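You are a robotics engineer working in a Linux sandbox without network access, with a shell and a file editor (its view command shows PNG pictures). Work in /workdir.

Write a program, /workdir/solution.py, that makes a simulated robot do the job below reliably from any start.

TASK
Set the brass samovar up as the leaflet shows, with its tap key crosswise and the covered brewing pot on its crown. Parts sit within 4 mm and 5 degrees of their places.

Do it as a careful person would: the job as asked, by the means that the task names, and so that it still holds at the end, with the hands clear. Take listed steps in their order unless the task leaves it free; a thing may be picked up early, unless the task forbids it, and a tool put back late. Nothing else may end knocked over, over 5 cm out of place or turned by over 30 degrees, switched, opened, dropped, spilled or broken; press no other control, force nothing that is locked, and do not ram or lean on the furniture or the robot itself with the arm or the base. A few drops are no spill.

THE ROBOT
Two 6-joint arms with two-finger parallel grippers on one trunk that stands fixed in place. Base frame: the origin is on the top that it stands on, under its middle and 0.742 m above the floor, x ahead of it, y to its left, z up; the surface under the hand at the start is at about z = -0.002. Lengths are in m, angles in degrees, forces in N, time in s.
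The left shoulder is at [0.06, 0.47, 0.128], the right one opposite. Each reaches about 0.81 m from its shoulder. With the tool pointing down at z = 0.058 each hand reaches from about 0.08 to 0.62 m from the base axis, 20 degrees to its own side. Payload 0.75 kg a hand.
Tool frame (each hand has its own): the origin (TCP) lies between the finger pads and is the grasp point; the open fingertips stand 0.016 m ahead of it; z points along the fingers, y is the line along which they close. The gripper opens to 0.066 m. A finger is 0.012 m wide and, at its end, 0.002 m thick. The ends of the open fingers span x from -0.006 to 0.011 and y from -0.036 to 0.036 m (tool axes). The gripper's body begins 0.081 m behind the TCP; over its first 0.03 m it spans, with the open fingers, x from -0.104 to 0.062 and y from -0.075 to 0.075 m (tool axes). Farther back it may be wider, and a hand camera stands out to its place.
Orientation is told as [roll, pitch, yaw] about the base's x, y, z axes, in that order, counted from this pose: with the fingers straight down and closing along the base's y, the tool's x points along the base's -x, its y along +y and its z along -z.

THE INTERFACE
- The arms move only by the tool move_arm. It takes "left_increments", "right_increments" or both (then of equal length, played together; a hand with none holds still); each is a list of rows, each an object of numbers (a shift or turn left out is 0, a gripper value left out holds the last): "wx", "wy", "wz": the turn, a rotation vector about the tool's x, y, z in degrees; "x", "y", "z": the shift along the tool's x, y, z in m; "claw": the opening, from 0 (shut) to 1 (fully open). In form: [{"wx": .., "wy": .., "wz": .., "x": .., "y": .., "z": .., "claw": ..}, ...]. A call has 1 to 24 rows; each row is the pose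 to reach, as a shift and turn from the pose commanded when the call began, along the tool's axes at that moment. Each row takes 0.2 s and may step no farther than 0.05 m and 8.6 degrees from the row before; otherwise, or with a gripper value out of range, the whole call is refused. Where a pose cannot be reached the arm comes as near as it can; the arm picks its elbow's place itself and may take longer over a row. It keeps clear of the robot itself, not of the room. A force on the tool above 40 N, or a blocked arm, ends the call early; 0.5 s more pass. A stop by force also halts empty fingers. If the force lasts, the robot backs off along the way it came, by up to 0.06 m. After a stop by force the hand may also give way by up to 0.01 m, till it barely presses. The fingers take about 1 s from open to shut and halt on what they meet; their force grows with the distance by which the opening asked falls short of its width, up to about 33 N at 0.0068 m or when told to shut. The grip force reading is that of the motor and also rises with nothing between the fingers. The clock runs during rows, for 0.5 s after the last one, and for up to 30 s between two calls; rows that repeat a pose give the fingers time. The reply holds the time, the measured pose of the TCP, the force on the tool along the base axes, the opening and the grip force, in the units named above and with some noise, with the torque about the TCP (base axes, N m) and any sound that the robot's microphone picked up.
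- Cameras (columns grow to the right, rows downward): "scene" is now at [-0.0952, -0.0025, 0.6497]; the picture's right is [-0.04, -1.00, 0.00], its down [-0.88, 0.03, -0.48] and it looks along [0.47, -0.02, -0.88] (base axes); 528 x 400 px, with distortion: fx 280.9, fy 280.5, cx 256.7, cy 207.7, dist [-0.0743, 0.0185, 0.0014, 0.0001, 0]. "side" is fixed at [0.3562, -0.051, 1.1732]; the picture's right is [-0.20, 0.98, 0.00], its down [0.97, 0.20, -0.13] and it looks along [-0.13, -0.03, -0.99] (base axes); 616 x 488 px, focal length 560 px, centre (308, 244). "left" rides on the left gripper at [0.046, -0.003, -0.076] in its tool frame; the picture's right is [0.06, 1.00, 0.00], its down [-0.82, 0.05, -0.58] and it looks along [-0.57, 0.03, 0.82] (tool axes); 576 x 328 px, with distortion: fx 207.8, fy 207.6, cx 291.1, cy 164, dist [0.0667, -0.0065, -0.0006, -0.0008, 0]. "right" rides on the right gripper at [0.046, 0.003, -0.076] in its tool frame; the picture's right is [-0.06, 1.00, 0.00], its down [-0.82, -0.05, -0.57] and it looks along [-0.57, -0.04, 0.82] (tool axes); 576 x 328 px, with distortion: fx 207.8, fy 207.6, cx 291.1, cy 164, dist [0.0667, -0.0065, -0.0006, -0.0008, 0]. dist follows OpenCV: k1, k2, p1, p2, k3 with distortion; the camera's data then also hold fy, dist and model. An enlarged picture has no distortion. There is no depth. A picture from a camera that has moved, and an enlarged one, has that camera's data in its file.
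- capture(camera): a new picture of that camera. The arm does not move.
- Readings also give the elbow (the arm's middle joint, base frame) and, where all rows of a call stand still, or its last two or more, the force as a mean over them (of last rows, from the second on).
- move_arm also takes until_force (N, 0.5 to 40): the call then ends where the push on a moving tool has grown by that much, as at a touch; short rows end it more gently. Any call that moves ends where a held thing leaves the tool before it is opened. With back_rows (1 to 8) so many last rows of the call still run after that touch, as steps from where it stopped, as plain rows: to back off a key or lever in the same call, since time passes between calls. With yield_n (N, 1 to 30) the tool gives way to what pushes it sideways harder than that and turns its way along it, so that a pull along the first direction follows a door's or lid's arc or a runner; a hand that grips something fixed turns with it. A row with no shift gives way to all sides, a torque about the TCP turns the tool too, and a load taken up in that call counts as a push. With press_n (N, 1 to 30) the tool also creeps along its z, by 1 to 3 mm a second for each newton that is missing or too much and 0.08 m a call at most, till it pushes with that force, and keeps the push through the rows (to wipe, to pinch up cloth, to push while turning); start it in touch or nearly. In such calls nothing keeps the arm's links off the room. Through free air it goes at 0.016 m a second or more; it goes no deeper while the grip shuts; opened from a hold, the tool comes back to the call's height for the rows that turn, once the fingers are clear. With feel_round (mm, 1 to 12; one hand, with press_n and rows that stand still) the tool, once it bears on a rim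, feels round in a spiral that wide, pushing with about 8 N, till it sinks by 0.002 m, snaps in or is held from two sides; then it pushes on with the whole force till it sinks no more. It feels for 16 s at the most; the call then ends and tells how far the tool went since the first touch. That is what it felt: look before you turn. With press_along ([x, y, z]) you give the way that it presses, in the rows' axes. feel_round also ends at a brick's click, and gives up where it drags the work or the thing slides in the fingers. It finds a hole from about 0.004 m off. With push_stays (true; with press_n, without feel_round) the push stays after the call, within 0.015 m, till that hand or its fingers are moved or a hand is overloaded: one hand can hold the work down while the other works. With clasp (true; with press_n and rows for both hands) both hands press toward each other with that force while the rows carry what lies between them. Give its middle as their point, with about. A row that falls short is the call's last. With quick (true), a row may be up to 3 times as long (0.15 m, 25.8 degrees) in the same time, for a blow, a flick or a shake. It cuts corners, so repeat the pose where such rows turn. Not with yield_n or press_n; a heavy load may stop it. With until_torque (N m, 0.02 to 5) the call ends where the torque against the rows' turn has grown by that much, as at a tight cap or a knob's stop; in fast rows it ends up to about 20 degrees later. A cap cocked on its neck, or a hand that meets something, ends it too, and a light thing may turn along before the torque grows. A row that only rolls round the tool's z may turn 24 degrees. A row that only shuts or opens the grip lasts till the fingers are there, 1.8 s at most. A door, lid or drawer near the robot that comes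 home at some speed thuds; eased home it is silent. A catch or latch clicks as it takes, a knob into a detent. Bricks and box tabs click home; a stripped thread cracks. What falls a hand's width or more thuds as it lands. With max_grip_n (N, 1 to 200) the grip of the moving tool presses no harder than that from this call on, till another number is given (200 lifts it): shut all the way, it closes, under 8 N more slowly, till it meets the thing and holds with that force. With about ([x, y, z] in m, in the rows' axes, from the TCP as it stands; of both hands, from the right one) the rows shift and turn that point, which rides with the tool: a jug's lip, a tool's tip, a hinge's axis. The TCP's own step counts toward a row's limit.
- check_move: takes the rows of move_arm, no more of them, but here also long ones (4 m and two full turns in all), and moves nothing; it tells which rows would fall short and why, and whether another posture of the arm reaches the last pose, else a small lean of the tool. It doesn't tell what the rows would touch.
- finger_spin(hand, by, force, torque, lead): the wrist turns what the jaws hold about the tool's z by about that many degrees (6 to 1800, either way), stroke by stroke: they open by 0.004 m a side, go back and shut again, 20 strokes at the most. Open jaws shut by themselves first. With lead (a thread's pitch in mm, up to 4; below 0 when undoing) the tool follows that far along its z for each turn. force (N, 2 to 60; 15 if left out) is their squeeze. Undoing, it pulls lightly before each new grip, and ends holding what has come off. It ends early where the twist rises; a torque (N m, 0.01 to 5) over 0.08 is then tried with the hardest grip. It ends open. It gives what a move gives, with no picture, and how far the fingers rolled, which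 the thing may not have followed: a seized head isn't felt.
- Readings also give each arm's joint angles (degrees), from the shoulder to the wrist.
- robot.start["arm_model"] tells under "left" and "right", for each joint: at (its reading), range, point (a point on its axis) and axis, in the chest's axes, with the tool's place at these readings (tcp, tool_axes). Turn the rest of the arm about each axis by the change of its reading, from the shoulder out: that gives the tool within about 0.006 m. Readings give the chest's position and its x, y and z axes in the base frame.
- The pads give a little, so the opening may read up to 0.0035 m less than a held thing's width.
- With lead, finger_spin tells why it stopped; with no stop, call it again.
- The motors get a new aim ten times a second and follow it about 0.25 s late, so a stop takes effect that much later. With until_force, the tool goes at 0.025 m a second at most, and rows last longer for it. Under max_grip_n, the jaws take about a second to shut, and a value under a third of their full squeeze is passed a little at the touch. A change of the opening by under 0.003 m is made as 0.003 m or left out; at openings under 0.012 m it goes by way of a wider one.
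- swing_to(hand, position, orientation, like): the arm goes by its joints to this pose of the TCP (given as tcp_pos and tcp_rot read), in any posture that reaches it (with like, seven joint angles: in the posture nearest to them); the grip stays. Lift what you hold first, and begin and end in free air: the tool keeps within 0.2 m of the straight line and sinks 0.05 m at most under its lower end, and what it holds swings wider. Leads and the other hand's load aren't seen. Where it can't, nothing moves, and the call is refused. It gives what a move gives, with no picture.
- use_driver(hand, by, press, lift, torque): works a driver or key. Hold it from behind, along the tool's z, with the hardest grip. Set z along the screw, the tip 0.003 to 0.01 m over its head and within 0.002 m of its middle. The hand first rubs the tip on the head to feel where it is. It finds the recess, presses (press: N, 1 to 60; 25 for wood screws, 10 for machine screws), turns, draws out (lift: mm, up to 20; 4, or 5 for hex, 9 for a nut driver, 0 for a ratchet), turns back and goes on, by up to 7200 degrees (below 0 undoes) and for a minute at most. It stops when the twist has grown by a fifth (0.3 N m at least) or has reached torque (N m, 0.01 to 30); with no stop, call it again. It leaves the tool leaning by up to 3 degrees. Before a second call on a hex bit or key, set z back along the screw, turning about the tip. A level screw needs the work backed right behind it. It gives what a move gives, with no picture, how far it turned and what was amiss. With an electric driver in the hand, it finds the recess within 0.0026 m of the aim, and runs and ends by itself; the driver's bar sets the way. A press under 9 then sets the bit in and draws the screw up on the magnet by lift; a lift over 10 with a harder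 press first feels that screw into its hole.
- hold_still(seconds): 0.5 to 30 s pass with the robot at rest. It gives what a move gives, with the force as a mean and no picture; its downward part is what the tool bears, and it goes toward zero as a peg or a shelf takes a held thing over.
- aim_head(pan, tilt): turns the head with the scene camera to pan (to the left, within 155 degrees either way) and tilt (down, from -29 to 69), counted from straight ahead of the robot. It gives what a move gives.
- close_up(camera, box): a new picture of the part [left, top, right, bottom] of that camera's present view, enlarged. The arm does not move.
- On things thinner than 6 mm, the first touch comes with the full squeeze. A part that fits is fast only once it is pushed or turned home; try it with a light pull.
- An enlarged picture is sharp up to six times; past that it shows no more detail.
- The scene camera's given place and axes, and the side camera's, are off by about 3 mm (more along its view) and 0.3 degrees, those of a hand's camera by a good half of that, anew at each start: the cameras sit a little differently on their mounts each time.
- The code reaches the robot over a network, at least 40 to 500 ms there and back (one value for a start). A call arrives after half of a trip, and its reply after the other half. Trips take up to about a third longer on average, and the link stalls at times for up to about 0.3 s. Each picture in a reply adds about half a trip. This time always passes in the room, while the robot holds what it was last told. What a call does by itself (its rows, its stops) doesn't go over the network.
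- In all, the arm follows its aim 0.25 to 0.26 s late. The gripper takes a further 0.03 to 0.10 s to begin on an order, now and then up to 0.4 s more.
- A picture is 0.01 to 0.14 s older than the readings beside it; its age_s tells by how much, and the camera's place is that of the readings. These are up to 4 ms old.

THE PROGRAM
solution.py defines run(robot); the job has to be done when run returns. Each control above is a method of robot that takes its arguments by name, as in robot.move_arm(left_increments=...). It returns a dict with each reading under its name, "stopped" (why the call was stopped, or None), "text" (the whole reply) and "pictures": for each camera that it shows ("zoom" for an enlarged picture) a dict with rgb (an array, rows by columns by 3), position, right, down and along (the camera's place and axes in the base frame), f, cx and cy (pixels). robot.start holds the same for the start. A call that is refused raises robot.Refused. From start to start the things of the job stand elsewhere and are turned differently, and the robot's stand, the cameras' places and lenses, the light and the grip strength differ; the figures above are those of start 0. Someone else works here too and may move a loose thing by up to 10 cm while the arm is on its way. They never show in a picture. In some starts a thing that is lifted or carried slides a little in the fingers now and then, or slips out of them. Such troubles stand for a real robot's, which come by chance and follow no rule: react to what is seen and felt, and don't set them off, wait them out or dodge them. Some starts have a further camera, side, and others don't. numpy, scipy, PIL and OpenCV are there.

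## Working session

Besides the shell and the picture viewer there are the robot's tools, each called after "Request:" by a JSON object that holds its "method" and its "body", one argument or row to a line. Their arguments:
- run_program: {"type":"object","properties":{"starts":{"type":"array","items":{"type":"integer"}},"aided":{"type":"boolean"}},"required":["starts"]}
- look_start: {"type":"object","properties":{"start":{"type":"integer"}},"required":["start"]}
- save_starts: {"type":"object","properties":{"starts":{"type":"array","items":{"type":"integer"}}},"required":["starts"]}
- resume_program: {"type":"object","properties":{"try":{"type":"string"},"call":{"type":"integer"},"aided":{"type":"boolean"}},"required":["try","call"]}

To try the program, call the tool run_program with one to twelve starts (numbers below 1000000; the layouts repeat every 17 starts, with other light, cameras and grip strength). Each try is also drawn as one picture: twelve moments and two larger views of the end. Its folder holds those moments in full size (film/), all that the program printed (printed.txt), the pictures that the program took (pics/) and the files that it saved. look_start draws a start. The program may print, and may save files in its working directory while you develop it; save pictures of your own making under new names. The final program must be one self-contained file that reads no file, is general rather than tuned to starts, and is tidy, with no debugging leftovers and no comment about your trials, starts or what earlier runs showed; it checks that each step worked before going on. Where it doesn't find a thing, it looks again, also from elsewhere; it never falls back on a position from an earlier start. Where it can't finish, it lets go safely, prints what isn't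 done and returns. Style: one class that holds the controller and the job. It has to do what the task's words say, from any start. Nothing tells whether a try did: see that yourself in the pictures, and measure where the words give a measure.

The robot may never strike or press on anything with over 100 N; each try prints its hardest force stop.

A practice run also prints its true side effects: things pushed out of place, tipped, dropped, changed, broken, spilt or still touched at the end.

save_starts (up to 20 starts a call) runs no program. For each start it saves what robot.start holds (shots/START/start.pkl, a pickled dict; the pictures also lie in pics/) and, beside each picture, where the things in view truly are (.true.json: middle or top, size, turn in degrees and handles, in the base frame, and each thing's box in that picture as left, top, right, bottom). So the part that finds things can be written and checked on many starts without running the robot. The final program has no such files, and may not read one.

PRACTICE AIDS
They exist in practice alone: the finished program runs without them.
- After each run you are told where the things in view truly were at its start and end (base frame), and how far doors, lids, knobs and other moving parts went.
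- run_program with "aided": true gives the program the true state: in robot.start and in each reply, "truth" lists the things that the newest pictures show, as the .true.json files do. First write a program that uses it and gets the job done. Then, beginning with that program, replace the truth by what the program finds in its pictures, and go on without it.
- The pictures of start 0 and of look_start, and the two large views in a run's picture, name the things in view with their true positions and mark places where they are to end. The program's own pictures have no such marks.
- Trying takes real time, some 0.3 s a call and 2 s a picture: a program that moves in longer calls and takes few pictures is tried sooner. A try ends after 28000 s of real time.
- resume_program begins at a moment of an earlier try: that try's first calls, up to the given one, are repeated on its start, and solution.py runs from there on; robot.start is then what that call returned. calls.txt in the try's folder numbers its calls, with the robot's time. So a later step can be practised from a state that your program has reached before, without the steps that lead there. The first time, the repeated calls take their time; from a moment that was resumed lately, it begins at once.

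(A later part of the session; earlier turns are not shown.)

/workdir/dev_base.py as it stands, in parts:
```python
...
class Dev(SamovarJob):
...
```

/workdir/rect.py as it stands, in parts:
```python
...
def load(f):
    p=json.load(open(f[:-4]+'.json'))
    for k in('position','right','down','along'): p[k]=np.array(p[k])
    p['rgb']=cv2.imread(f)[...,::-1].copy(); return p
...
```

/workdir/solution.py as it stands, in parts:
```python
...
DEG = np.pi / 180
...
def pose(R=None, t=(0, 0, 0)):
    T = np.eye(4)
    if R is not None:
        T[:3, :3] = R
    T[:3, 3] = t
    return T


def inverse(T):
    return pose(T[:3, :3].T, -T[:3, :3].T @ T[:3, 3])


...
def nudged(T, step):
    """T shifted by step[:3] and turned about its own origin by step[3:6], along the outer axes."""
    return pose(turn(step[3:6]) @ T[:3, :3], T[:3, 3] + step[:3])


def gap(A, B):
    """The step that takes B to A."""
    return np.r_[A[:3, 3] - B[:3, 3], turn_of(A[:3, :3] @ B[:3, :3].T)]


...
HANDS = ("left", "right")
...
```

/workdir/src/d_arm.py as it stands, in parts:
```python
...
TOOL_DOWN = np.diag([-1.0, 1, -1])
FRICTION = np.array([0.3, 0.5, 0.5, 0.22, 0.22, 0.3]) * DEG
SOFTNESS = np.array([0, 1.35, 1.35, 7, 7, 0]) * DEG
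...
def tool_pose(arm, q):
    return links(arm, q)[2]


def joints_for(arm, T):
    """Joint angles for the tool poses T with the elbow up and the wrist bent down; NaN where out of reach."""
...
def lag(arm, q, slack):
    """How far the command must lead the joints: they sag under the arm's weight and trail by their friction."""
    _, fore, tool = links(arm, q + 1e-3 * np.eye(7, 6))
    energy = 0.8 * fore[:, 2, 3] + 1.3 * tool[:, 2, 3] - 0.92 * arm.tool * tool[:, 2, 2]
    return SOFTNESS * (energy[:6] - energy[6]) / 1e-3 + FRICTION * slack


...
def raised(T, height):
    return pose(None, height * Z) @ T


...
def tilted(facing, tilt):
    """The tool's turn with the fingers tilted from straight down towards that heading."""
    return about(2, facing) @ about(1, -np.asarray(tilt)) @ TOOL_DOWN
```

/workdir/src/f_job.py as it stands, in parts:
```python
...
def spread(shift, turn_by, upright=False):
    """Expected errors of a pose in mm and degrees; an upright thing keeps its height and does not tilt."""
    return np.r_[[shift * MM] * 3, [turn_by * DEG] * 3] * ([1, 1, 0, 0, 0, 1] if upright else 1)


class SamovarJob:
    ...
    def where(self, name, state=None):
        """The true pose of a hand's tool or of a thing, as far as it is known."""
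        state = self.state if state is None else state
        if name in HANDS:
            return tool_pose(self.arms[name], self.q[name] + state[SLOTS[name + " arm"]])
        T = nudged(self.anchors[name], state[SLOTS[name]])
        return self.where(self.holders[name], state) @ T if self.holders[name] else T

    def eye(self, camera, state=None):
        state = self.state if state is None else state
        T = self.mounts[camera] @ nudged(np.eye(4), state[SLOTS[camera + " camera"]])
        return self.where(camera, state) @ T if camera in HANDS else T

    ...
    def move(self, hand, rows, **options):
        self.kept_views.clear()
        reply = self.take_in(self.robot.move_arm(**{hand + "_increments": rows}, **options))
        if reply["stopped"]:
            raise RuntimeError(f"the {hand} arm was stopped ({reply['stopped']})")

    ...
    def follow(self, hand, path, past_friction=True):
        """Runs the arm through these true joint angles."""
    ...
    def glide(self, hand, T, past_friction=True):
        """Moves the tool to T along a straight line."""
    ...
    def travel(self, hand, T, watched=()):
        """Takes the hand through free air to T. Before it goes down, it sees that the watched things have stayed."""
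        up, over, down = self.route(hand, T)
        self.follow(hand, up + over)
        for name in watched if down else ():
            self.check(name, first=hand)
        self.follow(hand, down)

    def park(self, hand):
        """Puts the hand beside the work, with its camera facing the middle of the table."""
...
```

```bash
cd /workdir && cat src/e_task.py src/f_job.py
```

```text
# ---------------------------------------------------------------- the parts

HANDS = ("left", "right")
HEADINGS, TILTS = np.arange(0, 360, 15) * DEG, np.arange(-170, 181, 10) * DEG
PAD = np.array([3.3, 0, 10]) * MM
OPEN = 66
STAND_OFF = 0.07

# In the leaflet's order, in mm at the nominal size. seat: the part's place in the samovar's frame. on: what guides
# it there. entry: how far above its seat that begins. turns: in how many ways it fits. grip: the height at which it
# is held. widths: its width there, for a hand that faces along its x and for one that faces along its y.
PARTS = dict(
    key=SimpleNamespace(seat=(0, -108, 68), on="samovar", entry=22, turns=2, grip=43, widths=(5, 30)),
    lid=SimpleNamespace(seat=(0, 0, 173), on="samovar", entry=36, turns=2, grip=29, widths=(53, 53)),
    crown=SimpleNamespace(seat=(0, 0, 208), on="samovar", entry=18, turns=24, grip=15, widths=(52, 52)),
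    pot=SimpleNamespace(seat=(0, 0, 243), on="crown", entry=7, turns=1, grip=62.5, widths=(49, 49)),
    cover=SimpleNamespace(seat=(0, 0, 302), on="pot", entry=7, turns=24, grip=23, widths=(15, 15)))
THINGS = ("samovar", "leaflet", *PARTS)


def crowding(clearance):
    return (0.006 / clearance) ** 2 + 0.01 / clearance if clearance > 0.0025 else np.inf


@lru_cache(None)
def grasps(name, size):
    """The part's grasps by heading and tilt: the tool's poses in its frame, the openings in mm, and costs."""
    part = PARTS[name]
    poses = np.tile(np.eye(4), (len(HEADINGS), len(TILTS), 1, 1))
    poses[..., :3, :3] = tilted(HEADINGS[:, None], TILTS[None])
    poses[..., :3, 3] = part.grip * size * MM * Z - poses[..., :3, :3] @ PAD
    quarter = HEADINGS / (np.pi / 2)
    widths = np.array(part.widths)[np.round(quarter).astype(int) % 2] * size
    openings = np.minimum(widths + 22, OPEN).astype(int)
    allowed = (part.widths[0] == part.widths[1]) | np.isclose(quarter, np.round(quarter))
    costs, points = np.full(poses.shape[:2], np.inf), corners_of(SHAPES[name], np.eye(4), size)
    for i, j in product(np.flatnonzero(allowed), range(len(TILTS))):
        gaps = [distance(hand_shape(openings[i]), backed(poses[i, j], back), points, 0.02) for back in (0, 0.012, 0.025)]
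        costs[i, j] = 0.4 * crowding(min(gaps)) + (widths[i] > min(widths))
    return SimpleNamespace(poses=poses, openings=np.tile(openings[:, None], len(TILTS)), costs=costs)


@lru_cache(None)
def wrapping(name, size):
    """A full-size block around the part."""
    directions = unit([d for d in product((-1, 0, 1), repeat=3) if any(d)])
    hull = SHAPES[name].hull * size
    return SimpleNamespace(blocks=[np.c_[directions, -(hull @ directions.T).max(0)]], hull=hull[::10],
                           middle=SHAPES[name].middle * size, radius=SHAPES[name].radius * size)


def resting(name, R, spot, size):
    """The thing's pose when it is turned by R and has its middle above that spot of the table."""
    form = SHAPES[name]
    middle, lowest = R @ form.middle, (form.hull @ R[2]).min()
    if name == "samovar":
        lowest = 0
    return pose(R, spot - np.array([middle[0], middle[1], lowest]) * size * MM)


# ---------------------------------------------------------------- the job

# The estimate holds six numbers for each of these: the error of a pose, or the offsets of an arm's joints.
CAMERAS = ("scene", "side", *HANDS)
SLOTS = {name: slice(6 * i, 6 * i + 6) for i, name in enumerate(
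    [*THINGS, "fingers", *[camera + " camera" for camera in CAMERAS], *[hand + " arm" for hand in HANDS]])}
SIZE = 6 * len(SLOTS)


def spread(shift, turn_by, upright=False):
    """Expected errors of a pose in mm and degrees; an upright thing keeps its height and does not tilt."""
    return np.r_[[shift * MM] * 3, [turn_by * DEG] * 3] * ([1, 1, 0, 0, 0, 1] if upright else 1)


class SamovarJob:
    """Sets the samovar up. A step that goes wrong raises RuntimeError, and is begun anew from what is then seen."""

    def __init__(self, robot):
        self.robot, self.reading, self.q = robot, {}, {}
        self.arms = {hand: make_arm(hand, robot.start) for hand in HANDS}
        self.anchors, self.holders, self.stopovers = {}, {}, []
        self.lenses, self.mounts, self.casts, self.kept_views = {}, {}, {}, {}
        errors = np.zeros(SIZE + 1)
        errors[SIZE] = 0.05
        for camera in CAMERAS:
            errors[SLOTS[camera + " camera"]] = spread(2, 0.2) if camera in HANDS else spread(4, 0.35)
        for hand in HANDS:
            errors[SLOTS[hand + " arm"]] = np.array([0.8, 0.7, 0.7, 2.5, 2.5, 2.5]) * DEG
        self.state, self.covariance = np.zeros(SIZE + 1), np.diag(errors ** 2)
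        self.take_in(robot.start)

    # ------------------------------------------------------------ what is known

    def take_in(self, reply):
        self.reading.update(reply)
        for hand, arm in self.arms.items():
            R = Rotation.from_euler("xyz", self.reading[hand + "_tcp_rot"], degrees=True).as_matrix() @ TOOL_DOWN
            q = joints_for(arm, pose(R, self.reading[hand + "_tcp_pos"]))
            moved = abs(q - self.q.get(hand, q)).max()
            self.widen(hand + " arm", np.array([0.04, 0.05, 0.05, 0.15, 0.15, 0.15]) * DEG * np.sqrt(min(moved / 0.3, 1)))
            self.q[hand] = q
        for camera, picture in (reply.get("pictures") or {}).items():
            if camera in CAMERAS:
                self.lenses[camera] = lens(picture)
                self.mounts[camera] = self.mounted(camera, self.lenses[camera].T)
        return reply

    def mounted(self, camera, T):
        return inverse(tool_pose(self.arms[camera], self.q[camera])) @ T if camera in HANDS else T

    def widen(self, slot, errors):
        self.covariance[SLOTS[slot], SLOTS[slot]] += np.diag(np.square(errors))

    def where(self, name, state=None):
        """The true pose of a hand's tool or of a thing, as far as it is known."""
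        state = self.state if state is None else state
        if name in HANDS:
            return tool_pose(self.arms[name], self.q[name] + state[SLOTS[name + " arm"]])
        T = nudged(self.anchors[name], state[SLOTS[name]])
        return self.where(self.holders[name], state) @ T if self.holders[name] else T

    def eye(self, camera, state=None):
        state = self.state if state is None else state
        T = self.mounts[camera] @ nudged(np.eye(4), state[SLOTS[camera + " camera"]])
        return self.where(camera, state) @ T if camera in HANDS else T

    def size(self, name="samovar"):
        return 1.0 if name in ("leaflet", "fingers") else 1 + self.state[SIZE]

    def table(self):
        return self.where("samovar")[2, 3] if "samovar" in self.anchors else 0.0

    def suppose(self, name, T, errors, holder=None):
        """Takes the thing to be at T within those errors, and to move with its holder from now on."""
        if name != "samovar":
            self.covariance[SLOTS[name]] = self.covariance[:, SLOTS[name]] = 0
        self.anchors[name], self.holders[name] = inverse(self.where(holder)) @ T if holder else T, holder
        self.state[SLOTS[name]] = 0
        self.widen(name, errors)

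    def held(self, hand):
        return next((name for name in PARTS if name in self.anchors and self.holders[name] == hand), None)

    def opening(self, hand):
        return round(self.reading[hand + "_grip_width"] / MM)

    def seat(self, name):
        """The pose in which the part belongs."""
        part, samovar = PARTS[name], self.where("samovar")
        if part.on == "samovar":
            return samovar @ pose(None, np.array(part.seat) * self.size() * MM)
        below = self.where(part.on)
        height = (part.seat[2] - PARTS[part.on].seat[2]) * self.size() * MM
        return pose(swing(samovar[:3, 2], below[:3, 2]) @ samovar[:3, :3], carry(below, height * Z))

    def misfit(self, name):
        """How far the part is from its place on the samovar, as a length and an angle."""
        part, T = PARTS[name], inverse(self.where("samovar")) @ self.where(name)
        twist = wrap(heading(T[:3, 0]), 2 * np.pi / part.turns) if part.turns < 3 else 0
        return np.linalg.norm(T[:3, 3] - np.array(part.seat) * self.size() * MM), np.hypot(angle(T[:3, 2], Z), twist)

    def bodies(self, hand, q=None, opening=None):
        """The arm's shapes with their poses, at its present or at other true joint angles."""
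        q = self.q[hand] + self.state[SLOTS[hand + " arm"]] if q is None else q
        forms = SHAPES["upper_arm"], SHAPES["forearm"], hand_shape(self.opening(hand) if opening is None else opening)
        return list(zip(forms, links(self.arms[hand], q)))

    def screens(self, hands=HANDS, without=()):
        """All that is known to stand in the room, each as (shape, pose, size)."""
        return ([(SHAPES["stand"], np.eye(4), 1.0)] + [(*body, 1.0) for hand in hands for body in self.bodies(hand)]
                + [(SHAPES[name], self.where(name), self.size(name)) for name in self.anchors if name not in without])

    # ------------------------------------------------------------ seeing

    def posed(self, view, camera):
        view.camera, view.T, view.screens = camera, self.eye(camera), self.screens()
        view.cast = self.casts.get(camera, 0.0)
        return view

    def turn_head(self, point):
        """Turns the head to the point, if the scene camera rides on it and has the point near its picture's rim."""
        view = self.posed(self.lenses["scene"], "scene")
        if "head pan, tilt" in self.reading and not inside(view, project(view, point), margin=0.15 * view.size[1]):
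            ray = point - view.T[:3, 3]
            tilt = np.arctan2(-ray[2], np.hypot(*ray[:2]))
            self.take_in(self.robot.aim_head(pan=heading(ray) / DEG, tilt=float(np.clip(tilt / DEG, 0, 68))))
            self.take_in(self.robot.capture(camera="scene"))
            self.widen("scene camera", spread(0.3, 0.05))

    def picture(self, camera, points):
        """A new picture of the points, enlarged as far as they allow."""
        frame = box_around(self.posed(self.lenses[camera], camera), points)
        view = make_view(self.take_in(self.robot.close_up(camera=camera, box=frame))["pictures"]["zoom"])
        self.mounts[camera] = self.mounted(camera, view.T)
        return self.posed(view, camera)

    def observe(self, view, name):
        """Fits the thing in the view near where it is supposed to be. If it shows there, the estimate takes it in."""
        view, form, T, size = self.posed(view, view.camera), SHAPES[name], self.where(name), self.size(name)
        if name == "fingers":
            view.screens = []
        slopes = np.zeros((7, SIZE + 1))
        slopes[6, SIZE] = name not in ("leaflet", "fingers")
        for i in np.flatnonzero(np.diag(self.covariance)[:SIZE]):
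            state = self.state + 1e-4 * (np.arange(SIZE + 1) == i)
            slopes[:6, i] = gap(view.T @ inverse(self.eye(view.camera, state)) @ self.where(name, state), T) / 1e-4
        nudge = spread(0.1, 0.1) if name == "fingers" else spread(3, 5, upright=name not in PARTS)
        doubt = slopes @ self.covariance @ slopes.T + np.diag(np.r_[nudge, 1e-4] ** 2)
        within = 3 * np.sqrt(np.linalg.eigvalsh(doubt[:3, :3]).max())
        found = max((fit(view, form, start, size, doubt) for start in (T, best_shift(view, form, T, size, within)[1])),
                    key=lambda result: result.match)
        self.note(view, name, found)
        if found.match < 0.55:
            return False
        noise = np.linalg.inv(found.information + np.diag(np.r_[spread(50, 60), 0.5] ** -2))
        surprise = np.r_[gap(found.T, T), found.size - size] + noise @ found.pull
        noise += np.diag(np.r_[spread(0.15, 0.1), 1e-3] ** 2)
        self.surprise = surprise @ np.linalg.solve(slopes @ self.covariance @ slopes.T + noise, surprise)
        if self.surprise > 40:
            self.widen(name, nudge)
        gain = np.linalg.solve(slopes @ self.covariance @ slopes.T + noise, slopes @ self.covariance).T
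        self.state += gain @ surprise
        self.covariance -= gain @ slopes @ self.covariance
        self.covariance = (self.covariance + self.covariance.T) / 2
        self.note(view, name, found, surprise)
        return True

    def note(self, *arguments):
        pass

    def share_in_view(self, camera, name):
        """The share of the thing's lines that the camera would see."""
        view, thing = self.posed(self.lenses[camera], camera), (SHAPES[name], self.where(name), self.size(name))
        shown = len(shown_lines(view, *thing, most=300)[0])
        bare = SimpleNamespace(T=view.T, f=np.ones(2), c=np.full(2, 1e6), size=np.full(2, 2e6), screens=[])
        return shown / max(len(shown_lines(bare, *thing, most=300)[0]), 1)

    def look(self, names, first=None, enough=1):
        """Looks at the things with one camera after another till enough have shown the first of them.

        Gives the number of cameras that showed it, and the number that should have done so but did not.
        """
        points = corners_of(SHAPES[names[0]], self.where(names[0]), self.size(names[0]))[::7]
        middle = points.mean(0)
        for name in names[1:]:
            others = corners_of(SHAPES[name], self.where(name), self.size(name))[::7]
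            points = np.vstack([points, others[np.linalg.norm(others - middle, axis=1) < 0.16]])
        self.turn_head(middle)
        shares = {camera: self.share_in_view(camera, names[0]) for camera in self.lenses}
        shown = missed = 0
        for camera in sorted(shares, key=lambda c: -shares[c] - (c == first) + 0.3 * (c in HANDS)):
            if shares[camera] > 0.2 and shown < enough:
                margin = 0.01 + 0.05 * np.linalg.norm(self.eye(camera)[:3, 3] - middle) * (camera in HANDS)
                view = self.picture(camera, points + margin * unit(points - middle))
                seen = [self.observe(view, name) for name in names[::-1]][-1]
                shown, missed = shown + seen, missed + (not seen and shares[camera] > 0.4)
        return shown, missed

    def calibrate(self):
        """Finds each hand camera's place against its own fingers, and each camera's colour cast from the table."""
        spots = np.array(list(product(np.arange(0, 0.56, 0.03), np.arange(-0.45, 0.46, 0.03), [0])))
        for camera, picture in self.robot.start["pictures"].items():
            view = self.posed(make_view(picture), camera)
            columns, rows = project(view, spots[unscreened(view, spots, view.screens)]).astype(int).T
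            colours = view.log[rows, columns] if len(rows) > 30 else view.log.reshape(-1, 3)
            self.casts[camera] = np.percentile(warmth(colours[colours.mean(1) >= np.percentile(colours.mean(1), 30)]), 30)
            if camera in HANDS and self.opening(camera) >= OPEN - 1:
                self.suppose("fingers", self.where(camera), spread(0.2, 0.1), holder=camera)
                self.observe(view, "fingers")
                del self.anchors["fingers"]

    # ------------------------------------------------------------ moving

    def move(self, hand, rows, **options):
        self.kept_views.clear()
        reply = self.take_in(self.robot.move_arm(**{hand + "_increments": rows}, **options))
        if reply["stopped"]:
            raise RuntimeError(f"the {hand} arm was stopped ({reply['stopped']})")

    def grip(self, hand, opening):
        self.move(hand, [{"claw": opening / OPEN}])

    def follow(self, hand, path, past_friction=True):
        """Runs the arm through these true joint angles."""
        arm, path = self.arms[hand], [q - self.state[SLOTS[hand + " arm"]] for q in path]
        while path:
            mark = self.q[hand]
            commands = [mark + lag(arm, mark, arm.slack)]
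            while path and len(commands) < 20:
                q = path.pop(0)
                moving = (abs(q - mark) > 0.05 * DEG) & past_friction
                arm.slack, mark = np.where(moving, np.sign(q - mark), arm.slack), np.where(moving, q, mark)
                commands += list(between(arm, commands[-1], q + lag(arm, q, arm.slack), 0.047, 8 * DEG))
            origin, *poses = tool_pose(arm, commands)
            steps = [gap(inverse(origin) @ T, np.eye(4)) / [1, 1, 1, DEG, DEG, DEG] for T in poses]
            self.move(hand, [dict(zip(("x", "y", "z", "wx", "wy", "wz"), step.tolist())) for step in steps])

    def glide(self, hand, T, past_friction=True):
        """Moves the tool to T along a straight line."""
        arm, start = self.arms[hand], self.where(hand)
        step = gap(T, start)
        count = int(max(np.linalg.norm(step[:3]) / 0.012, np.linalg.norm(step[3:]) / (4 * DEG))) + 1
        path = joints_for(arm, np.array([nudged(start, step * (i + 1) / count) for i in range(count)]))
        if not ((path > arm.low - 6 * DEG) & (path < arm.high + 6 * DEG)).all():
            raise RuntimeError(f"the {hand} arm cannot reach")
        self.follow(hand, path, past_friction)

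    def settle(self, hand, T, within, tries=4):
        """Moves the tool to T and corrects it till it is that near; up and down it may be twice as far off."""
        for _ in range(tries):
            self.glide(hand, T)
            if np.linalg.norm(gap(T, self.where(hand)) * [1, 1, 0.5, 0.04, 0.04, 0.04]) < within:
                return True
        return False

    def room(self, hand, without=()):
        """What this hand must keep clear of: points, and the corners of the space over the table."""
        others = [other for other in HANDS if other != hand]
        points = np.vstack([corners_of(*screen) for screen in self.screens(others, (self.held(hand), *without))])
        points = points[np.unique(np.round(points / 0.004), axis=0, return_index=True)[1]]
        floor = self.table() + 0.01 if "samovar" in self.anchors else 0.24
        return SimpleNamespace(points=points, low=np.array([-0.25, -0.7, floor]),
                               high=np.array([max(points[:, 0].max() + 0.02, 0.58), 0.7, 1.0]))

    def clearance(self, hand, q, opening, room, load=()):
        """How near the arm comes to anything at these true joint angles; load holds shapes in the tool's frame."""
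        upper, fore, (form, tool) = self.bodies(hand, q, opening)
        carried = [(form, tool)] + [(shape, tool @ T) for shape, T in load]
        own = np.vstack([corners_of(*upper), corners_of(*fore)[fore[0].hull[:, 2] < 200]])
        corners = np.vstack([corners_of(*body) for body in carried])
        corners[:len(form.hull), 2] += 0.018 * (form.hull[:, 2] > -20)
        return min(*[distance(*body, room.points) for body in (upper, fore, *carried)], distance(form, tool, own),
                   (corners - room.low).min(), (room.high - corners).min())

    def stations(self, hand, q):
        """Postures above this one, from which the arm may swing over to elsewhere."""
        arm, T = self.arms[hand], tool_pose(self.arms[hand], q)
        inward = -unit((T[:3, 3] - arm.shoulder) * [1, 1, 0])
        options = joints_for(arm, np.array([pose(None, up * Z + pull * inward) @ T for up, pull in
                                            product((0.06, 0.12, 0.19, 0.26, 0.33), (0, 0.07, 0.15))]))
        folded = np.array([[q[0] / DEG, -20, 85, 0, bend, 0] for bend in (60, 100)]) * DEG
        return [q, *options[np.isfinite(strain(arm, options))], *folded]

    def route(self, hand, T):
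        """A free way to T in three legs: up, over and down. It passes above the samovar's height where it can."""
        arm, room, name, opening = self.arms[hand], self.room(hand), self.held(hand), self.opening(hand)
        start, goal = self.q[hand] + self.state[SLOTS[hand + " arm"]], joints_for(arm, T)
        if not np.isfinite(goal).all():
            raise RuntimeError(f"the {hand} arm cannot reach")
        load = [(wrapping(name, round(self.size(), 2)), inverse(self.where(hand)) @ self.where(name))] if name else []
        least = min(0.015, *[self.clearance(hand, q, opening, room, load) - 0.002 for q in (start, goal)])
        centre = self.where("samovar")[:2, 3] if "samovar" in self.anchors else np.array([0.3, 0])
        near = np.linalg.norm(room.points[:, :2] - centre, axis=1) < 0.03
        height = max(0.24, room.points[near, 2].max(initial=0)) + 0.04 + (PARTS[name].grip * MM if name else 0)
        ups, downs = self.stations(hand, start), self.stations(hand, goal)
        nodes = ups + downs

        @lru_cache(None)
        def length(a, b):
            p = tool_pose(arm, np.linspace(nodes[a], nodes[b], 12))[:, :3, 3]
            low = np.clip((height - p[1:, 2]) / 0.05, 0, 1) * (np.linalg.norm(p[1:, :2] - centre, axis=1) < 0.33)
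            steps = np.diff(p, axis=0)
            return (np.linalg.norm(steps, axis=1) + 4 * low * np.hypot(*steps.T[:2])).sum() + 0.05 * abs(nodes[a] - nodes[b]).max()

        @lru_cache(None)
        def risk(a, b):
            total = 0.0
            for q in between(arm, nodes[a], nodes[b], 0.025, 8 * DEG) if a != b else ():
                free = self.clearance(hand, q, opening, room, load)
                if free < least:
                    return np.inf
                total += 0.08 * max(1 - free / 0.05, 0) ** 2
            return total

        ways = [[(0, a), (a, b), (b, len(ups))] for a in range(len(ups)) for b in range(len(ups), len(nodes))]
        best, lowest = None, np.inf
        for cost, way in sorted((sum(length(*leg) for leg in way), way) for way in ways):
            for leg in way[::2] + way[1:2]:
                cost += risk(*leg) if cost < lowest else 0
            if cost < lowest:
                best, lowest = way, cost
        if best is None:
            raise RuntimeError(f"the {hand} arm finds no free way")
        return [list(between(arm, nodes[a], nodes[b], 0.028, 6 * DEG)) if a != b else [] for a, b in best]

    def travel(self, hand, T, watched=()):
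        """Takes the hand through free air to T. Before it goes down, it sees that the watched things have stayed."""
        up, over, down = self.route(hand, T)
        self.follow(hand, up + over)
        for name in watched if down else ():
            self.check(name, first=hand)
        self.follow(hand, down)

    def park(self, hand):
        """Puts the hand beside the work, with its camera facing the middle of the table."""
        side = np.sign(self.arms[hand].shoulder[1])
        T = pose(tilted(-side * 75 * DEG, 25 * DEG), (0.24, side * 0.43, 0.35))
        if np.linalg.norm(gap(T, self.where(hand)) * [1, 1, 1, 0.2, 0.2, 0.2]) > 0.04:
            self.travel(hand, T)
        if not self.held(hand) and self.opening(hand) < OPEN - 1:
            self.grip(hand, OPEN)
```

```bash
cd /workdir && cat dev_base.py exp5.py lib.py mont.py
```

```text
import pickle, time, traceback
NAMES={'brass charcoal samovar':'samovar','brass tap key':'key','samovar ring lid':'lid','samovar crown':'crown','small brewing pot':'pot','brewing pot cover':'cover','samovar leaflet':'leaflet','samovar lid board':'lidboard','teapot board':'potboard'}
np.set_printoptions(precision=2,suppress=True,linewidth=200)
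class Dev(SamovarJob):
    def __init__(s,robot):
        s.truth={}; s.moves=[]; s.cmd={}; s.npic=0
        super().__init__(robot)
        s.cmd={h:tool_pose(s.arms[h],s.q[h]) for h in HANDS}
    def take_in(s,reply):
        for t in reply.get('truth') or []:
            n=NAMES.get(t['name'],t['name']); s.truth[n]=t
        return super().take_in(reply)
    def move(s,hand,rows,**k):
        r=rows[-1]; q0=s.q[hand]
        s.cmd[hand]=s.cmd[hand]@pose(turn(np.array([r.get(a,0) for a in('wx','wy','wz')])*DEG),[r.get(a,0) for a in 'xyz'])
        try: super().move(hand,rows,**k)
        finally: s.moves.append(dict(hand=hand,n=len(rows),q0=q0,q=s.q[hand],cmd=joints_for(s.arms[hand],s.cmd[hand]),slack=s.arms[hand].slack.copy(),held=s.held(hand),clock=s.reading['clock'],force=s.reading[hand+'_contact_force'],stopped=s.reading['stopped']))
    def note(s,view,name,found,surprise=None):
        if surprise is not None: print(f"   see {name:8s}{view.camera:6s} t={s.reading['clock']:.0f} m={found.match:.2f} n={found.lines} chi={s.surprise:.0f} d={surprise/np.r_[spread(1,1),.01]}")
        elif found.match<.55: print(f"   miss {name:8s}{view.camera:6s} t={s.reading['clock']:.0f} m={found.match:.2f} n={found.lines}")
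def run(robot):
    j=Dev(robot); out=[]
    j.calibrate()
    for h in HANDS: t=time.time(); j.park(h); print('park',h,time.time()-t,j.where(h)[:3,3])
    def keep(cam,r,key):
        out.append(dict(camera=cam,key=key,pic=r['pictures'].get('zoom') or r['pictures'][cam],reading={k:v for k,v in r.items() if k not in('pictures','text')}))
    for c in j.lenses: keep(c,j.take_in(robot.capture(camera=c)),'full')
    for c in ('scene','side'):
        if c not in j.lenses: continue
        for x,y in product((.1,.4),(-.34,0,.34)):
            pts=np.array([x,y,.02])+.2*np.array([[np.cos(a),np.sin(a),0] for a in np.arange(12)*np.pi/6])
            keep(c,j.take_in(robot.close_up(camera=c,box=box_around(j.posed(j.lenses[c],c),pts))),(x,y))
    rng=np.random.default_rng(0)
    for h in HANDS:
        side=np.sign(j.arms[h].shoulder[1])
        for (x,y,z,f,t) in [(.2,.25,.31,0,0),(.3,.25,.32,0,15),(.3,.05,.38,-60,55),(.15,.2,.31,-80,0)]:
            try:
                T=pose(tilted(side*f*DEG,t*DEG),(x,side*y,z)); j.travel(h,T); e0=gap(T,j.where(h)); ok=j.settle(h,T,.0008)
                print(h,e0/spread(1,1),ok,gap(T,j.where(h))/spread(1,1))
                keep(h,j.take_in(robot.capture(camera=h)),(x,y,z))
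            except RuntimeError as e: print(e)
        j.park(h)
    pickle.dump(dict(start=dict(robot.start),pics=out,moves=j.moves,truth=j.truth),open('log.pkl','wb'))
import glob as _g
for _f in sorted(_g.glob('/workdir/src/[a-f]_*.py')): exec(compile(open(_f).read(),_f,'exec'))
_s=open('/workdir/parm.py').read(); exec(_s[_s.index('import json'):])
import pickle,glob,sys,time
np.set_printoptions(precision=2,suppress=True,linewidth=200)
import sys,cv2,numpy as np
def mont(files,out,cols=3,scale=1.0,label=True):
    ims=[cv2.imread(f) for f in files]
    h=max(i.shape[0] for i in ims); w=max(i.shape[1] for i in ims)
    o=[]
    for f,i in zip(files,ims):
        c=np.zeros((h,w,3),np.uint8); c[:i.shape[0],:i.shape[1]]=i
        c=cv2.resize(c,None,fx=scale,fy=scale,interpolation=cv2.INTER_CUBIC if scale>1 else cv2.INTER_AREA)
        if label: cv2.putText(c,f.split('/')[-1][:-4],(3,14),0,0.5,(0,0,255),1)
        o.append(c)
    while len(o)%cols: o.append(o[0]*0)
    cv2.imwrite(out,np.vstack([np.hstack(o[r:r+cols]) for r in range(0,len(o),cols)]))
if __name__=='__main__':
    mont(sys.argv[4:],sys.argv[1],int(sys.argv[2]),float(sys.argv[3]))
```

```bash
cd /workdir && cat parm.py | sed -n '/import json/,$p'; ls runs; ls runs/008_start102 start0/pics; cat shots/0/pics/000_scene.true.json 2>/dev/null | head -60; ls shots/0 shots/0/pics
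```

```text
import json
def loadview(f):
    p=json.load(open(f[:-4]+'.json')); p['rgb']=cv2.imread(f)[...,::-1].copy(); v=make_view(p); v.file=f; return v
def draw(view,items,k=1):
    im=cv2.resize(view.rgb[...,::-1],None,fx=k,fy=k,interpolation=cv2.INTER_CUBIC)
    for form,T,size,*scr in items:
        _,px,n=shown_lines(view,form,T,size,*scr)
        if not len(px): continue
        off,cl=find_edges(view,px,n,2.5)
        for u,o,c in zip(px,off,cl):
            cv2.circle(im,tuple(int(x) for x in ((u+.5)*k-.5)*16),int(16*1.0),(0,255,0) if c>.3 and abs(o)<1.5 else (255,0,255),-1,cv2.LINE_AA,4)
    return im
def tile(ims,cols,out,w=None):
    if w: ims=[cv2.resize(i,None,fx=w/i.shape[1],fy=w/i.shape[1],interpolation=cv2.INTER_AREA) for i in ims]
    h=max(i.shape[0] for i in ims); w=max(i.shape[1] for i in ims); o=[]
    for i in ims:
        c=np.zeros((h,w,3),np.uint8); c[:i.shape[0],:i.shape[1]]=i; o.append(c)
    while len(o)%cols: o.append(o[0]*0)
    cv2.imwrite(out,np.vstack([np.hstack(o[r:r+cols]) for r in range(0,len(o),cols)]))
NAMES={'brass charcoal samovar':'samovar','brass tap key':'key','samovar ring lid':'lid','samovar crown':'crown','small brewing pot':'pot','brewing pot cover':'cover','samovar leaflet':'leaflet','samovar lid board':'lidboard','teapot board':'potboard'}
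def truth(start):
    out={}
    import glob
    for f in glob.glob(f'/workdir/shots/{start%17}/pics/*.true.json')+glob.glob(f'/workdir/shots/{start%17+17}/pics/*.true.json'):
        for t in json.load(open(f))['things']: out.setdefault(NAMES[t['name']],t)
    return out
def true_size(tr): return (tr['samovar']['size'][0]/.214+tr['samovar']['size'][2]/.226+tr['lid']['size'][0]/.136+tr['pot']['size'][0]/.144)/4
def true_pose(name,t,s):
    R=turn(Z*t['yaw']*DEG); c=np.array(t['centre'],float)
    mid={'samovar':(0,-22,113),'key':(0,0,29),'lid':(0,0,18.5),'crown':(0,0,21),'pot':(0,0,33),'cover':(0,0,15)}[name]
    return pose(R,c-R@np.array(mid)*s*MM)
002_start3
004_start11
004_start17
004_start21
004_start74
005_start16
005_start2
005_start8
005_start9
006_start13
006_start16
006_start2
007_start21
008_start102
008_start103
008_start104
008_start105
008_start106
008_start107
008_start108
008_start109
008_start110
008_start111
008_start112
008_start113
runs/008_start102:
calls.txt
film
film.png
log.pkl
pics
printed.txt
solution.py

start0/pics:
000_left.json
000_left.png
000_right.json
000_right.png
000_scene.json
000_scene.png
000_side.json
000_side.png
{"time_s": 0.0, "things": [{"name": "brass charcoal samovar", "centre": [0.213, 0.026, 0.117], "size": [0.226, 0.205, 0.239], "yaw": -92.0, "tilt": 0, "foot_top_z": [-0.002, 0.237], "box": [181, 145, 291, 252]}, {"name": "brass tap key", "centre": [0.203, 0.272, 0.038], "size": [0.032, 0.019, 0.061], "yaw": -163.0, "tilt": 0, "foot_top_z": [0.007, 0.069], "box": [132, 213, 144, 229]}, {"name": "samovar ring lid", "centre": [0.369, 0.289, 0.027], "size": [0.144, 0.144, 0.039], "yaw": 109.0, "tilt": 0, "foot_top_z": [0.007, 0.046], "box": [118, 151, 170, 194]}, {"name": "samovar crown", "centre": [0.067, -0.247, 0.024], "size":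 [0.063, 0.063, 0.044], "yaw": 35.0, "tilt": 10, "foot_top_z": [-0.005, 0.054], "box": [346, 257, 377, 286]}, {"name": "small brewing pot", "centre": [0.245, -0.332, 0.041], "size": [0.152, 0.091, 0.07], "yaw": 136.0, "tilt": 0, "foot_top_z": [0.006, 0.076], "box": [362, 178, 399, 217]}, {"name": "brewing pot cover", "centre": [0.337, -0.159, 0.014], "size": [0.054, 0.054, 0.032], "yaw": 65.0, "tilt": 0, "foot_top_z": [-0.002, 0.03], "box": [296, 170, 316, 188]}, {"name": "samovar lid board", "centre": [0.292, 0.306, 0.015], "size": [0.19, 0.253, 0.035], "yaw": -120.0, "tilt": 0, "foot_top_z": [-0.002, 0.033], "box": [77, 152, 191, 254]}, {"name": "teapot board", "centre": [0.217, -0.281, 0.002], "size": [0.191, 0.252, 0.008], "yaw": -114.0, "tilt": 0, "foot_top_z": [-0.002, 0.006], "box": [309, 169, 401, 276]}, {"name": "samovar leaflet", "centre": [0.479, -0.339, 0.13], "size": [0.42, 0.193, 0.265], "yaw": -97.0, "tilt": 0, "foot_top_z": [-0.002, 0.263], "box": [288, 43, 480, 172]}]}shots/0:
pics
start.pkl

shots/0/pics:
000_left.json
000_left.png
000_left.true.json
000_right.json
000_right.png
000_right.true.json
000_scene.json
000_scene.png
000_scene.true.json
000_side.json
000_side.png
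000_side.true.json
```

View /workdir/start0/pics/000_scene.png

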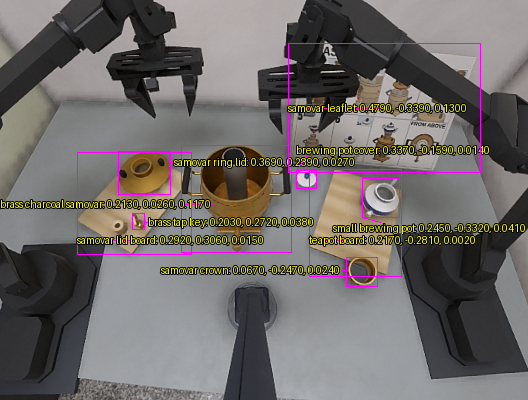

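View /workdir/start0/pics/000_side.png

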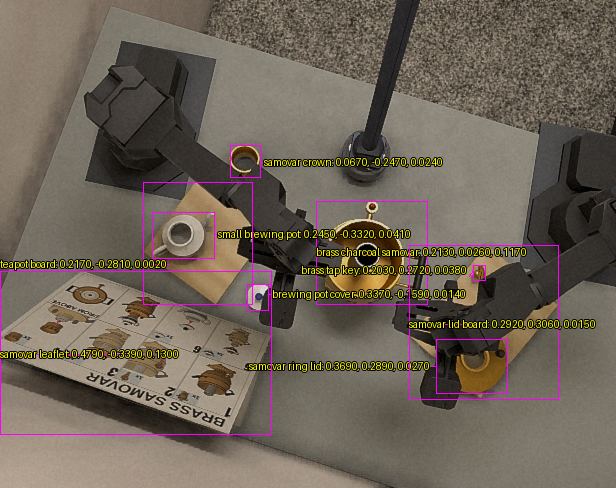

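```bash
cd /workdir && python - <<'EOF'
import re
p='src/f_job.py'; s=open(p).read()
s=s.replace('''    def follow(self, hand, path, past_friction=True):
        """Runs the arm through these true joint angles."""''','''    def follow(self, hand, path, past_friction=True, pace=0.047):
        """Runs the arm through these true joint angles, in rows no longer than pace."""''')
s=s.replace("q + lag(arm, q, arm.slack), 0.047, 8 * DEG))","q + lag(arm, q, arm.slack), pace, 8 * DEG))")
open(p,'w').write(s)
p='src/d_arm.py'; s=open(p).read()
s=s.replace("FRICTION = np.array([0.3, 0.5, 0.5, 0.22, 0.22, 0.3]) * DEG","FRICTION = np.array([0.29, 0.46, 0.48, 0.14, 0.11, 0.22]) * DEG")
open(p,'w').write(s)
EOF
cat > exp6.py <<'EOF'
def run(robot):
    j=Dev(robot); out=[]
    j.note=lambda *a:None
    for h in HANDS: j.park(h)
    rng=np.random.default_rng(int(abs(robot.start['left_tcp_pos'][0])*1e4))
    F0=FRICTION.copy()
    def rows_for(h,dq,n):
        arm=j.arms[h]; c0=joints_for(arm,j.cmd[h])
        o,*ps=tool_pose(arm,np.linspace(c0,c0+dq,n+1))
        j.move(h,[dict(zip(("x","y","z","wx","wy","wz"),(gap(inverse(o)@T,np.eye(4))/[1,1,1,DEG,DEG,DEG]).tolist())) for T in ps])
    for h in HANDS:
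        arm=j.arms[h]; side=np.sign(arm.shoulder[1])
        T0=pose(tilted(-side*65*DEG,55*DEG),(.27,0,.33))
        j.travel(h,T0)
        for rep in range(3):
            for var in 'ABCDE':
                T=nudged(T0,np.r_[rng.uniform(-.02,.02,2),0,rng.uniform(-.05,.05,3)])
                j.glide(h,raised(T,.03)); T=nudged(T,np.r_[rng.normal(0,.001,3),0,0,0]); j.glide(h,T)
                es=[gap(T,j.where(h))]
                for it in range(6):
                    e=es[-1]; q=j.q[h]
                    if np.hypot(*e[:2])<.0005 and abs(e[2])<.0015: break
                    dq=joints_for(arm,T)-q
                    if var in 'DE':
                        J=np.array([(tool_pose(arm,q+1e-4*np.eye(6)[k])[:3,3]-tool_pose(arm,q)[:3,3])/1e-4 for k in range(3)]).T
                        dq=np.r_[np.linalg.solve(J,e[:3]),0,0,0]
                    mv=abs(dq)>.04*DEG
                    ns=np.where(mv,np.sign(dq),arm.slack)
                    k=dict(A=1,B=.7,C=0,D=1,E=.7)[var]
                    step=dq*mv+k*F0*(ns-arm.slack)
                    arm.slack=ns
                    rows_for(h,step,5)
                    es.append(gap(T,j.where(h)))
                out.append((h,var,np.array(es)))
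        j.park(h)
    pickle.dump(dict(out=out,moves=j.moves),open('log.pkl','wb'))
EOF
cat src/[a-f]_*.py dev_base.py exp6.py > solution.py
```

```text
(no output)
```

Request:
{"method": "run_program", "body": {
  "starts": [2,8,9,16]
}}

```text
start 2: the program ran to its end; ended at 338 s after 215 calls; force stops 0; side effects: none; picture: runs/009_start2/film.png
truly, at the start (base frame, m): brass charcoal samovar middle [0.336, -0.067, 0.106], turned -105.0 degrees; brass tap key middle [0.271, 0.216, 0.03], turned -74.0 degrees; samovar ring lid middle [0.407, 0.296, 0.019], turned -177.0 degrees; samovar crown middle [0.162, -0.092, 0.012], turned 176.0 degrees; small brewing pot middle [0.259, -0.415, 0.034], turned 75.0 degrees; brewing pot cover middle [0.266, -0.259, 0.015], turned -131.0 degrees; teapot board middle [0.236, -0.322, -0.005], turned -111.0 degrees; samovar lid board middle [0.366, 0.23, 0.008], turned -124.0 degrees; samovar leaflet middle [0.507, -0.442, 0.124], turned -97.0 degrees
truly, at the end (base frame, m): brass charcoal samovar middle [0.336, -0.067, 0.106], turned -105.0 degrees; brass tap key middle [0.271, 0.216, 0.03], turned -74.0 degrees; samovar ring lid middle [0.407, 0.296, 0.019], turned -177.0 degrees; samovar crown middle [0.162, -0.092, 0.012], turned 176.0 degrees; small brewing pot middle [0.259, -0.415, 0.034], turned 75.0 degrees; brewing pot cover middle [0.266, -0.259, 0.015], turned -131.0 degrees; teapot board middle [0.236, -0.322, -0.005], turned -111.0 degrees; samovar leaflet middle [0.507, -0.442, 0.124], turned -97.0 degrees; samovar lid board middle [0.366, 0.23, 0.008], turned -124.0 degrees

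start 8: the program ran to its end; ended at 379 s after 197 calls; force stops 0; side effects: none; picture: runs/009_start8/film.png
truly, at the start (base frame, m): brass charcoal samovar middle [0.305, -0.046, 0.107], turned -110.0 degrees; brass tap key middle [0.129, 0.173, 0.027], turned 173.0 degrees; samovar ring lid middle [0.362, 0.251, 0.026], turned -12.0 degrees; samovar crown middle [0.098, -0.13, 0.02], turned 65.0 degrees; small brewing pot middle [0.336, -0.437, 0.036], turned -92.0 degrees; brewing pot cover middle [0.383, -0.273, 0.023], turned 32.0 degrees; teapot board middle [0.286, -0.332, 0.004], turned -87.0 degrees; samovar lid board middle [0.317, 0.304, 0.016], turned -83.0 degrees; samovar leaflet middle [0.544, -0.344, 0.133], turned -95.0 degrees
truly, at the end (base frame, m): brass charcoal samovar middle [0.305, -0.046, 0.107], turned -110.0 degrees; brass tap key middle [0.129, 0.173, 0.027], turned 173.0 degrees; samovar ring lid middle [0.362, 0.251, 0.026], turned -12.0 degrees; samovar crown middle [0.098, -0.13, 0.02], turned 65.0 degrees; small brewing pot middle [0.336, -0.437, 0.036], turned -92.0 degrees; brewing pot cover middle [0.383, -0.273, 0.023], turned 32.0 degrees; teapot board middle [0.286, -0.332, 0.004], turned -87.0 degrees; samovar lid board middle [0.317, 0.304, 0.016], turned -83.0 degrees; samovar leaflet middle [0.544, -0.344, 0.133], turned -95.0 degrees

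start 9: the program ran to its end; ended at 369 s after 198 calls; force stops 0; side effects: none; picture: runs/009_start9/film.png
truly, at the start (base frame, m): brass charcoal samovar middle [0.224, 0.024, 0.102], turned -92.0 degrees; brass tap key middle [0.397, 0.12, 0.023], turned 141.0 degrees; samovar ring lid middle [0.355, 0.362, 0.022], turned -131.0 degrees; samovar crown middle [0.197, -0.381, 0.024], turned -85.0 degrees; small brewing pot middle [0.166, -0.236, 0.036], turned 78.0 degrees; brewing pot cover middle [0.371, -0.201, 0.01], turned -45.0 degrees; samovar lid board middle [0.297, 0.35, 0.011], turned -112.0 degrees; teapot board middle [0.247, -0.292, 0.0], turned -66.0 degrees; samovar leaflet middle [0.538, -0.285, 0.129], turned -87.0 degrees
truly, at the end (base frame, m): brass charcoal samovar middle [0.224, 0.024, 0.102], turned -92.0 degrees; brass tap key middle [0.397, 0.12, 0.023], turned 141.0 degrees; samovar ring lid middle [0.355, 0.362, 0.022], turned -131.0 degrees; samovar crown middle [0.197, -0.381, 0.024], turned -85.0 degrees; small brewing pot middle [0.166, -0.236, 0.036], turned 78.0 degrees; brewing pot cover middle [0.371, -0.201, 0.01], turned -45.0 degrees; samovar lid board middle [0.297, 0.35, 0.011], turned -112.0 degrees; teapot board middle [0.247, -0.292, 0.0], turned -66.0 degrees; samovar leaflet middle [0.538, -0.285, 0.129], turned -87.0 degrees

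start 16: the program ran to its end; ended at 369 s after 205 calls; force stops 0; side effects: none; picture: runs/009_start16/film.png
truly, at the start (base frame, m): brass charcoal samovar middle [0.334, 0.009, 0.099], turned -114.0 degrees; brass tap key middle [0.25, 0.251, 0.021], turned -109.0 degrees; samovar ring lid middle [0.472, 0.23, 0.019], turned -107.0 degrees; samovar crown middle [0.193, -0.162, 0.022], turned 3.0 degrees; small brewing pot middle [0.329, -0.263, 0.033], turned 163.0 degrees; brewing pot cover middle [0.163, 0.016, 0.008], turned 70.0 degrees; samovar lid board middle [0.422, 0.284, 0.009], turned -92.0 degrees; teapot board middle [0.257, -0.269, -0.002], turned -108.0 degrees; samovar leaflet middle [0.542, -0.276, 0.126], turned -95.0 degrees
truly, at the end (base frame, m): brass charcoal samovar middle [0.334, 0.009, 0.099], turned -114.0 degrees; brass tap key middle [0.25, 0.251, 0.021], turned -109.0 degrees; samovar ring lid middle [0.472, 0.23, 0.019], turned -107.0 degrees; samovar crown middle [0.193, -0.162, 0.022], turned 3.0 degrees; small brewing pot middle [0.329, -0.263, 0.033], turned 163.0 degrees; brewing pot cover middle [0.163, 0.016, 0.008], turned 70.0 degrees; teapot board middle [0.257, -0.269, -0.002], turned -108.0 degrees; samovar lid board middle [0.422, 0.284, 0.009], turned -92.0 degrees; samovar leaflet middle [0.542, -0.276, 0.126], turned -95.0 degrees
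```

```bash
cd /workdir && cat > t12.py <<'EOF'
from lib import *
R={}
for f in glob.glob('runs/009_*/log.pkl'):
    d=pickle.load(open(f,'rb'))
    for h,v,es in d['out']: R.setdefault(v,[]).append(es)
for v in 'ABCDE':
    L=[[np.hypot(*e[:2])*1e3 for e in es] for es in R[v]]
    first=lambda l,t: next((i for i,x in enumerate(l) if x<t),9)
    print(v,'n',len(L),'e0',np.mean([l[0] for l in L]).round(2),'after1',np.sqrt(np.mean([l[min(1,len(l)-1)]**2 for l in L])).round(2),'after2',np.sqrt(np.mean([l[min(2,len(l)-1)]**2 for l in L])).round(2),'last',np.sqrt(np.mean([l[-1]**2 for l in L])).round(2),'maxall',max(max(l[1:] or [0]) for l in L).round(2))
    print('   first<.8',sorted(first(l,.8) for l in L))
    print('   first<.5',sorted(first(l,.5) for l in L))
    print('   z last',np.sqrt(np.mean([es[-1][2]**2 for es in R[v]]))*1e3,'z max',max(abs(es[:,2]).max() for es in R[v])*1e3,'rot last',np.sqrt(np.mean([(es[-1][3:]**2).sum() for es in R[v]]))/DEG)
print(np.array([es[0] for v in R for es in R[v]]).mean(0)/spread(1,1),np.array([es[0] for v in R for es in R[v]]).std(0)/spread(1,1))
EOF
python t12.py
```

```text
A n 24 e0 1.06 after1 1.31 after2 1.23 last 0.76 maxall 3.85
   first<.8 [0, 0, 0, 0, 0, 0, 0, 0, 0, 0, 1, 1, 1, 1, 1, 1, 1, 1, 2, 2, 2, 2, 3, 9]
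   first<.5 [0, 0, 1, 1, 1, 2, 2, 2, 2, 3, 3, 3, 3, 4, 6, 9, 9, 9, 9, 9, 9, 9, 9, 9]
   z last 1.5663412590591768 z max 5.975043560826232 rot last 0.35515481241555386
B n 24 e0 1.23 after1 1.15 after2 1.22 last 0.68 maxall 2.96
   first<.8 [0, 0, 0, 0, 0, 0, 0, 1, 1, 1, 2, 2, 2, 2, 3, 3, 3, 3, 4, 4, 4, 5, 5, 5]
   first<.5 [0, 0, 0, 0, 1, 2, 2, 2, 3, 4, 4, 4, 5, 5, 6, 6, 6, 9, 9, 9, 9, 9, 9, 9]
   z last 0.9779397938578342 z max 3.9889409892385763 rot last 0.3427045432882233
C n 24 e0 1.1 after1 1.31 after2 1.65 last 1.22 maxall 3.59
   first<.8 [0, 0, 0, 0, 0, 0, 0, 0, 1, 1, 1, 1, 1, 1, 1, 2, 3, 3, 4, 4, 4, 5, 6, 9]
   first<.5 [0, 0, 0, 0, 0, 0, 1, 1, 1, 1, 3, 4, 4, 5, 9, 9, 9, 9, 9, 9, 9, 9, 9, 9]
   z last 2.128986533643649 z max 6.062272538664648 rot last 0.5012637992957456
D n 24 e0 1.07 after1 1.1 after2 0.99 last 0.75 maxall 2.99
   first<.8 [0, 0, 0, 0, 0, 0, 0, 0, 0, 1, 1, 1, 1, 1, 1, 1, 2, 2, 2, 2, 3, 4, 4, 5]
   first<.5 [0, 0, 1, 1, 1, 1, 1, 1, 2, 2, 2, 3, 3, 3, 5, 5, 5, 5, 6, 9, 9, 9, 9, 9]
   z last 1.6815857986668812 z max 5.214935419802669 rot last 0.4066687955212553
E n 24 e0 1.31 after1 1.22 after2 0.93 last 0.62 maxall 2.7
   first<.8 [0, 0, 0, 1, 1, 1, 1, 1, 1, 1, 1, 1, 1, 2, 2, 2, 2, 3, 4, 4, 4, 6, 9, 9]
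   first<.5 [1, 1, 1, 1, 1, 1, 2, 2, 2, 3, 4, 4, 4, 4, 5, 6, 6, 9, 9, 9, 9, 9, 9, 9]
   z last 0.8820156156546907 z max 3.708506317574356 rot last 0.4368464739998652
[-0.06  0.03  0.7   0.05 -0.05  0.  ] [0.94 0.9  1.57 0.26 0.23 0.18]
```

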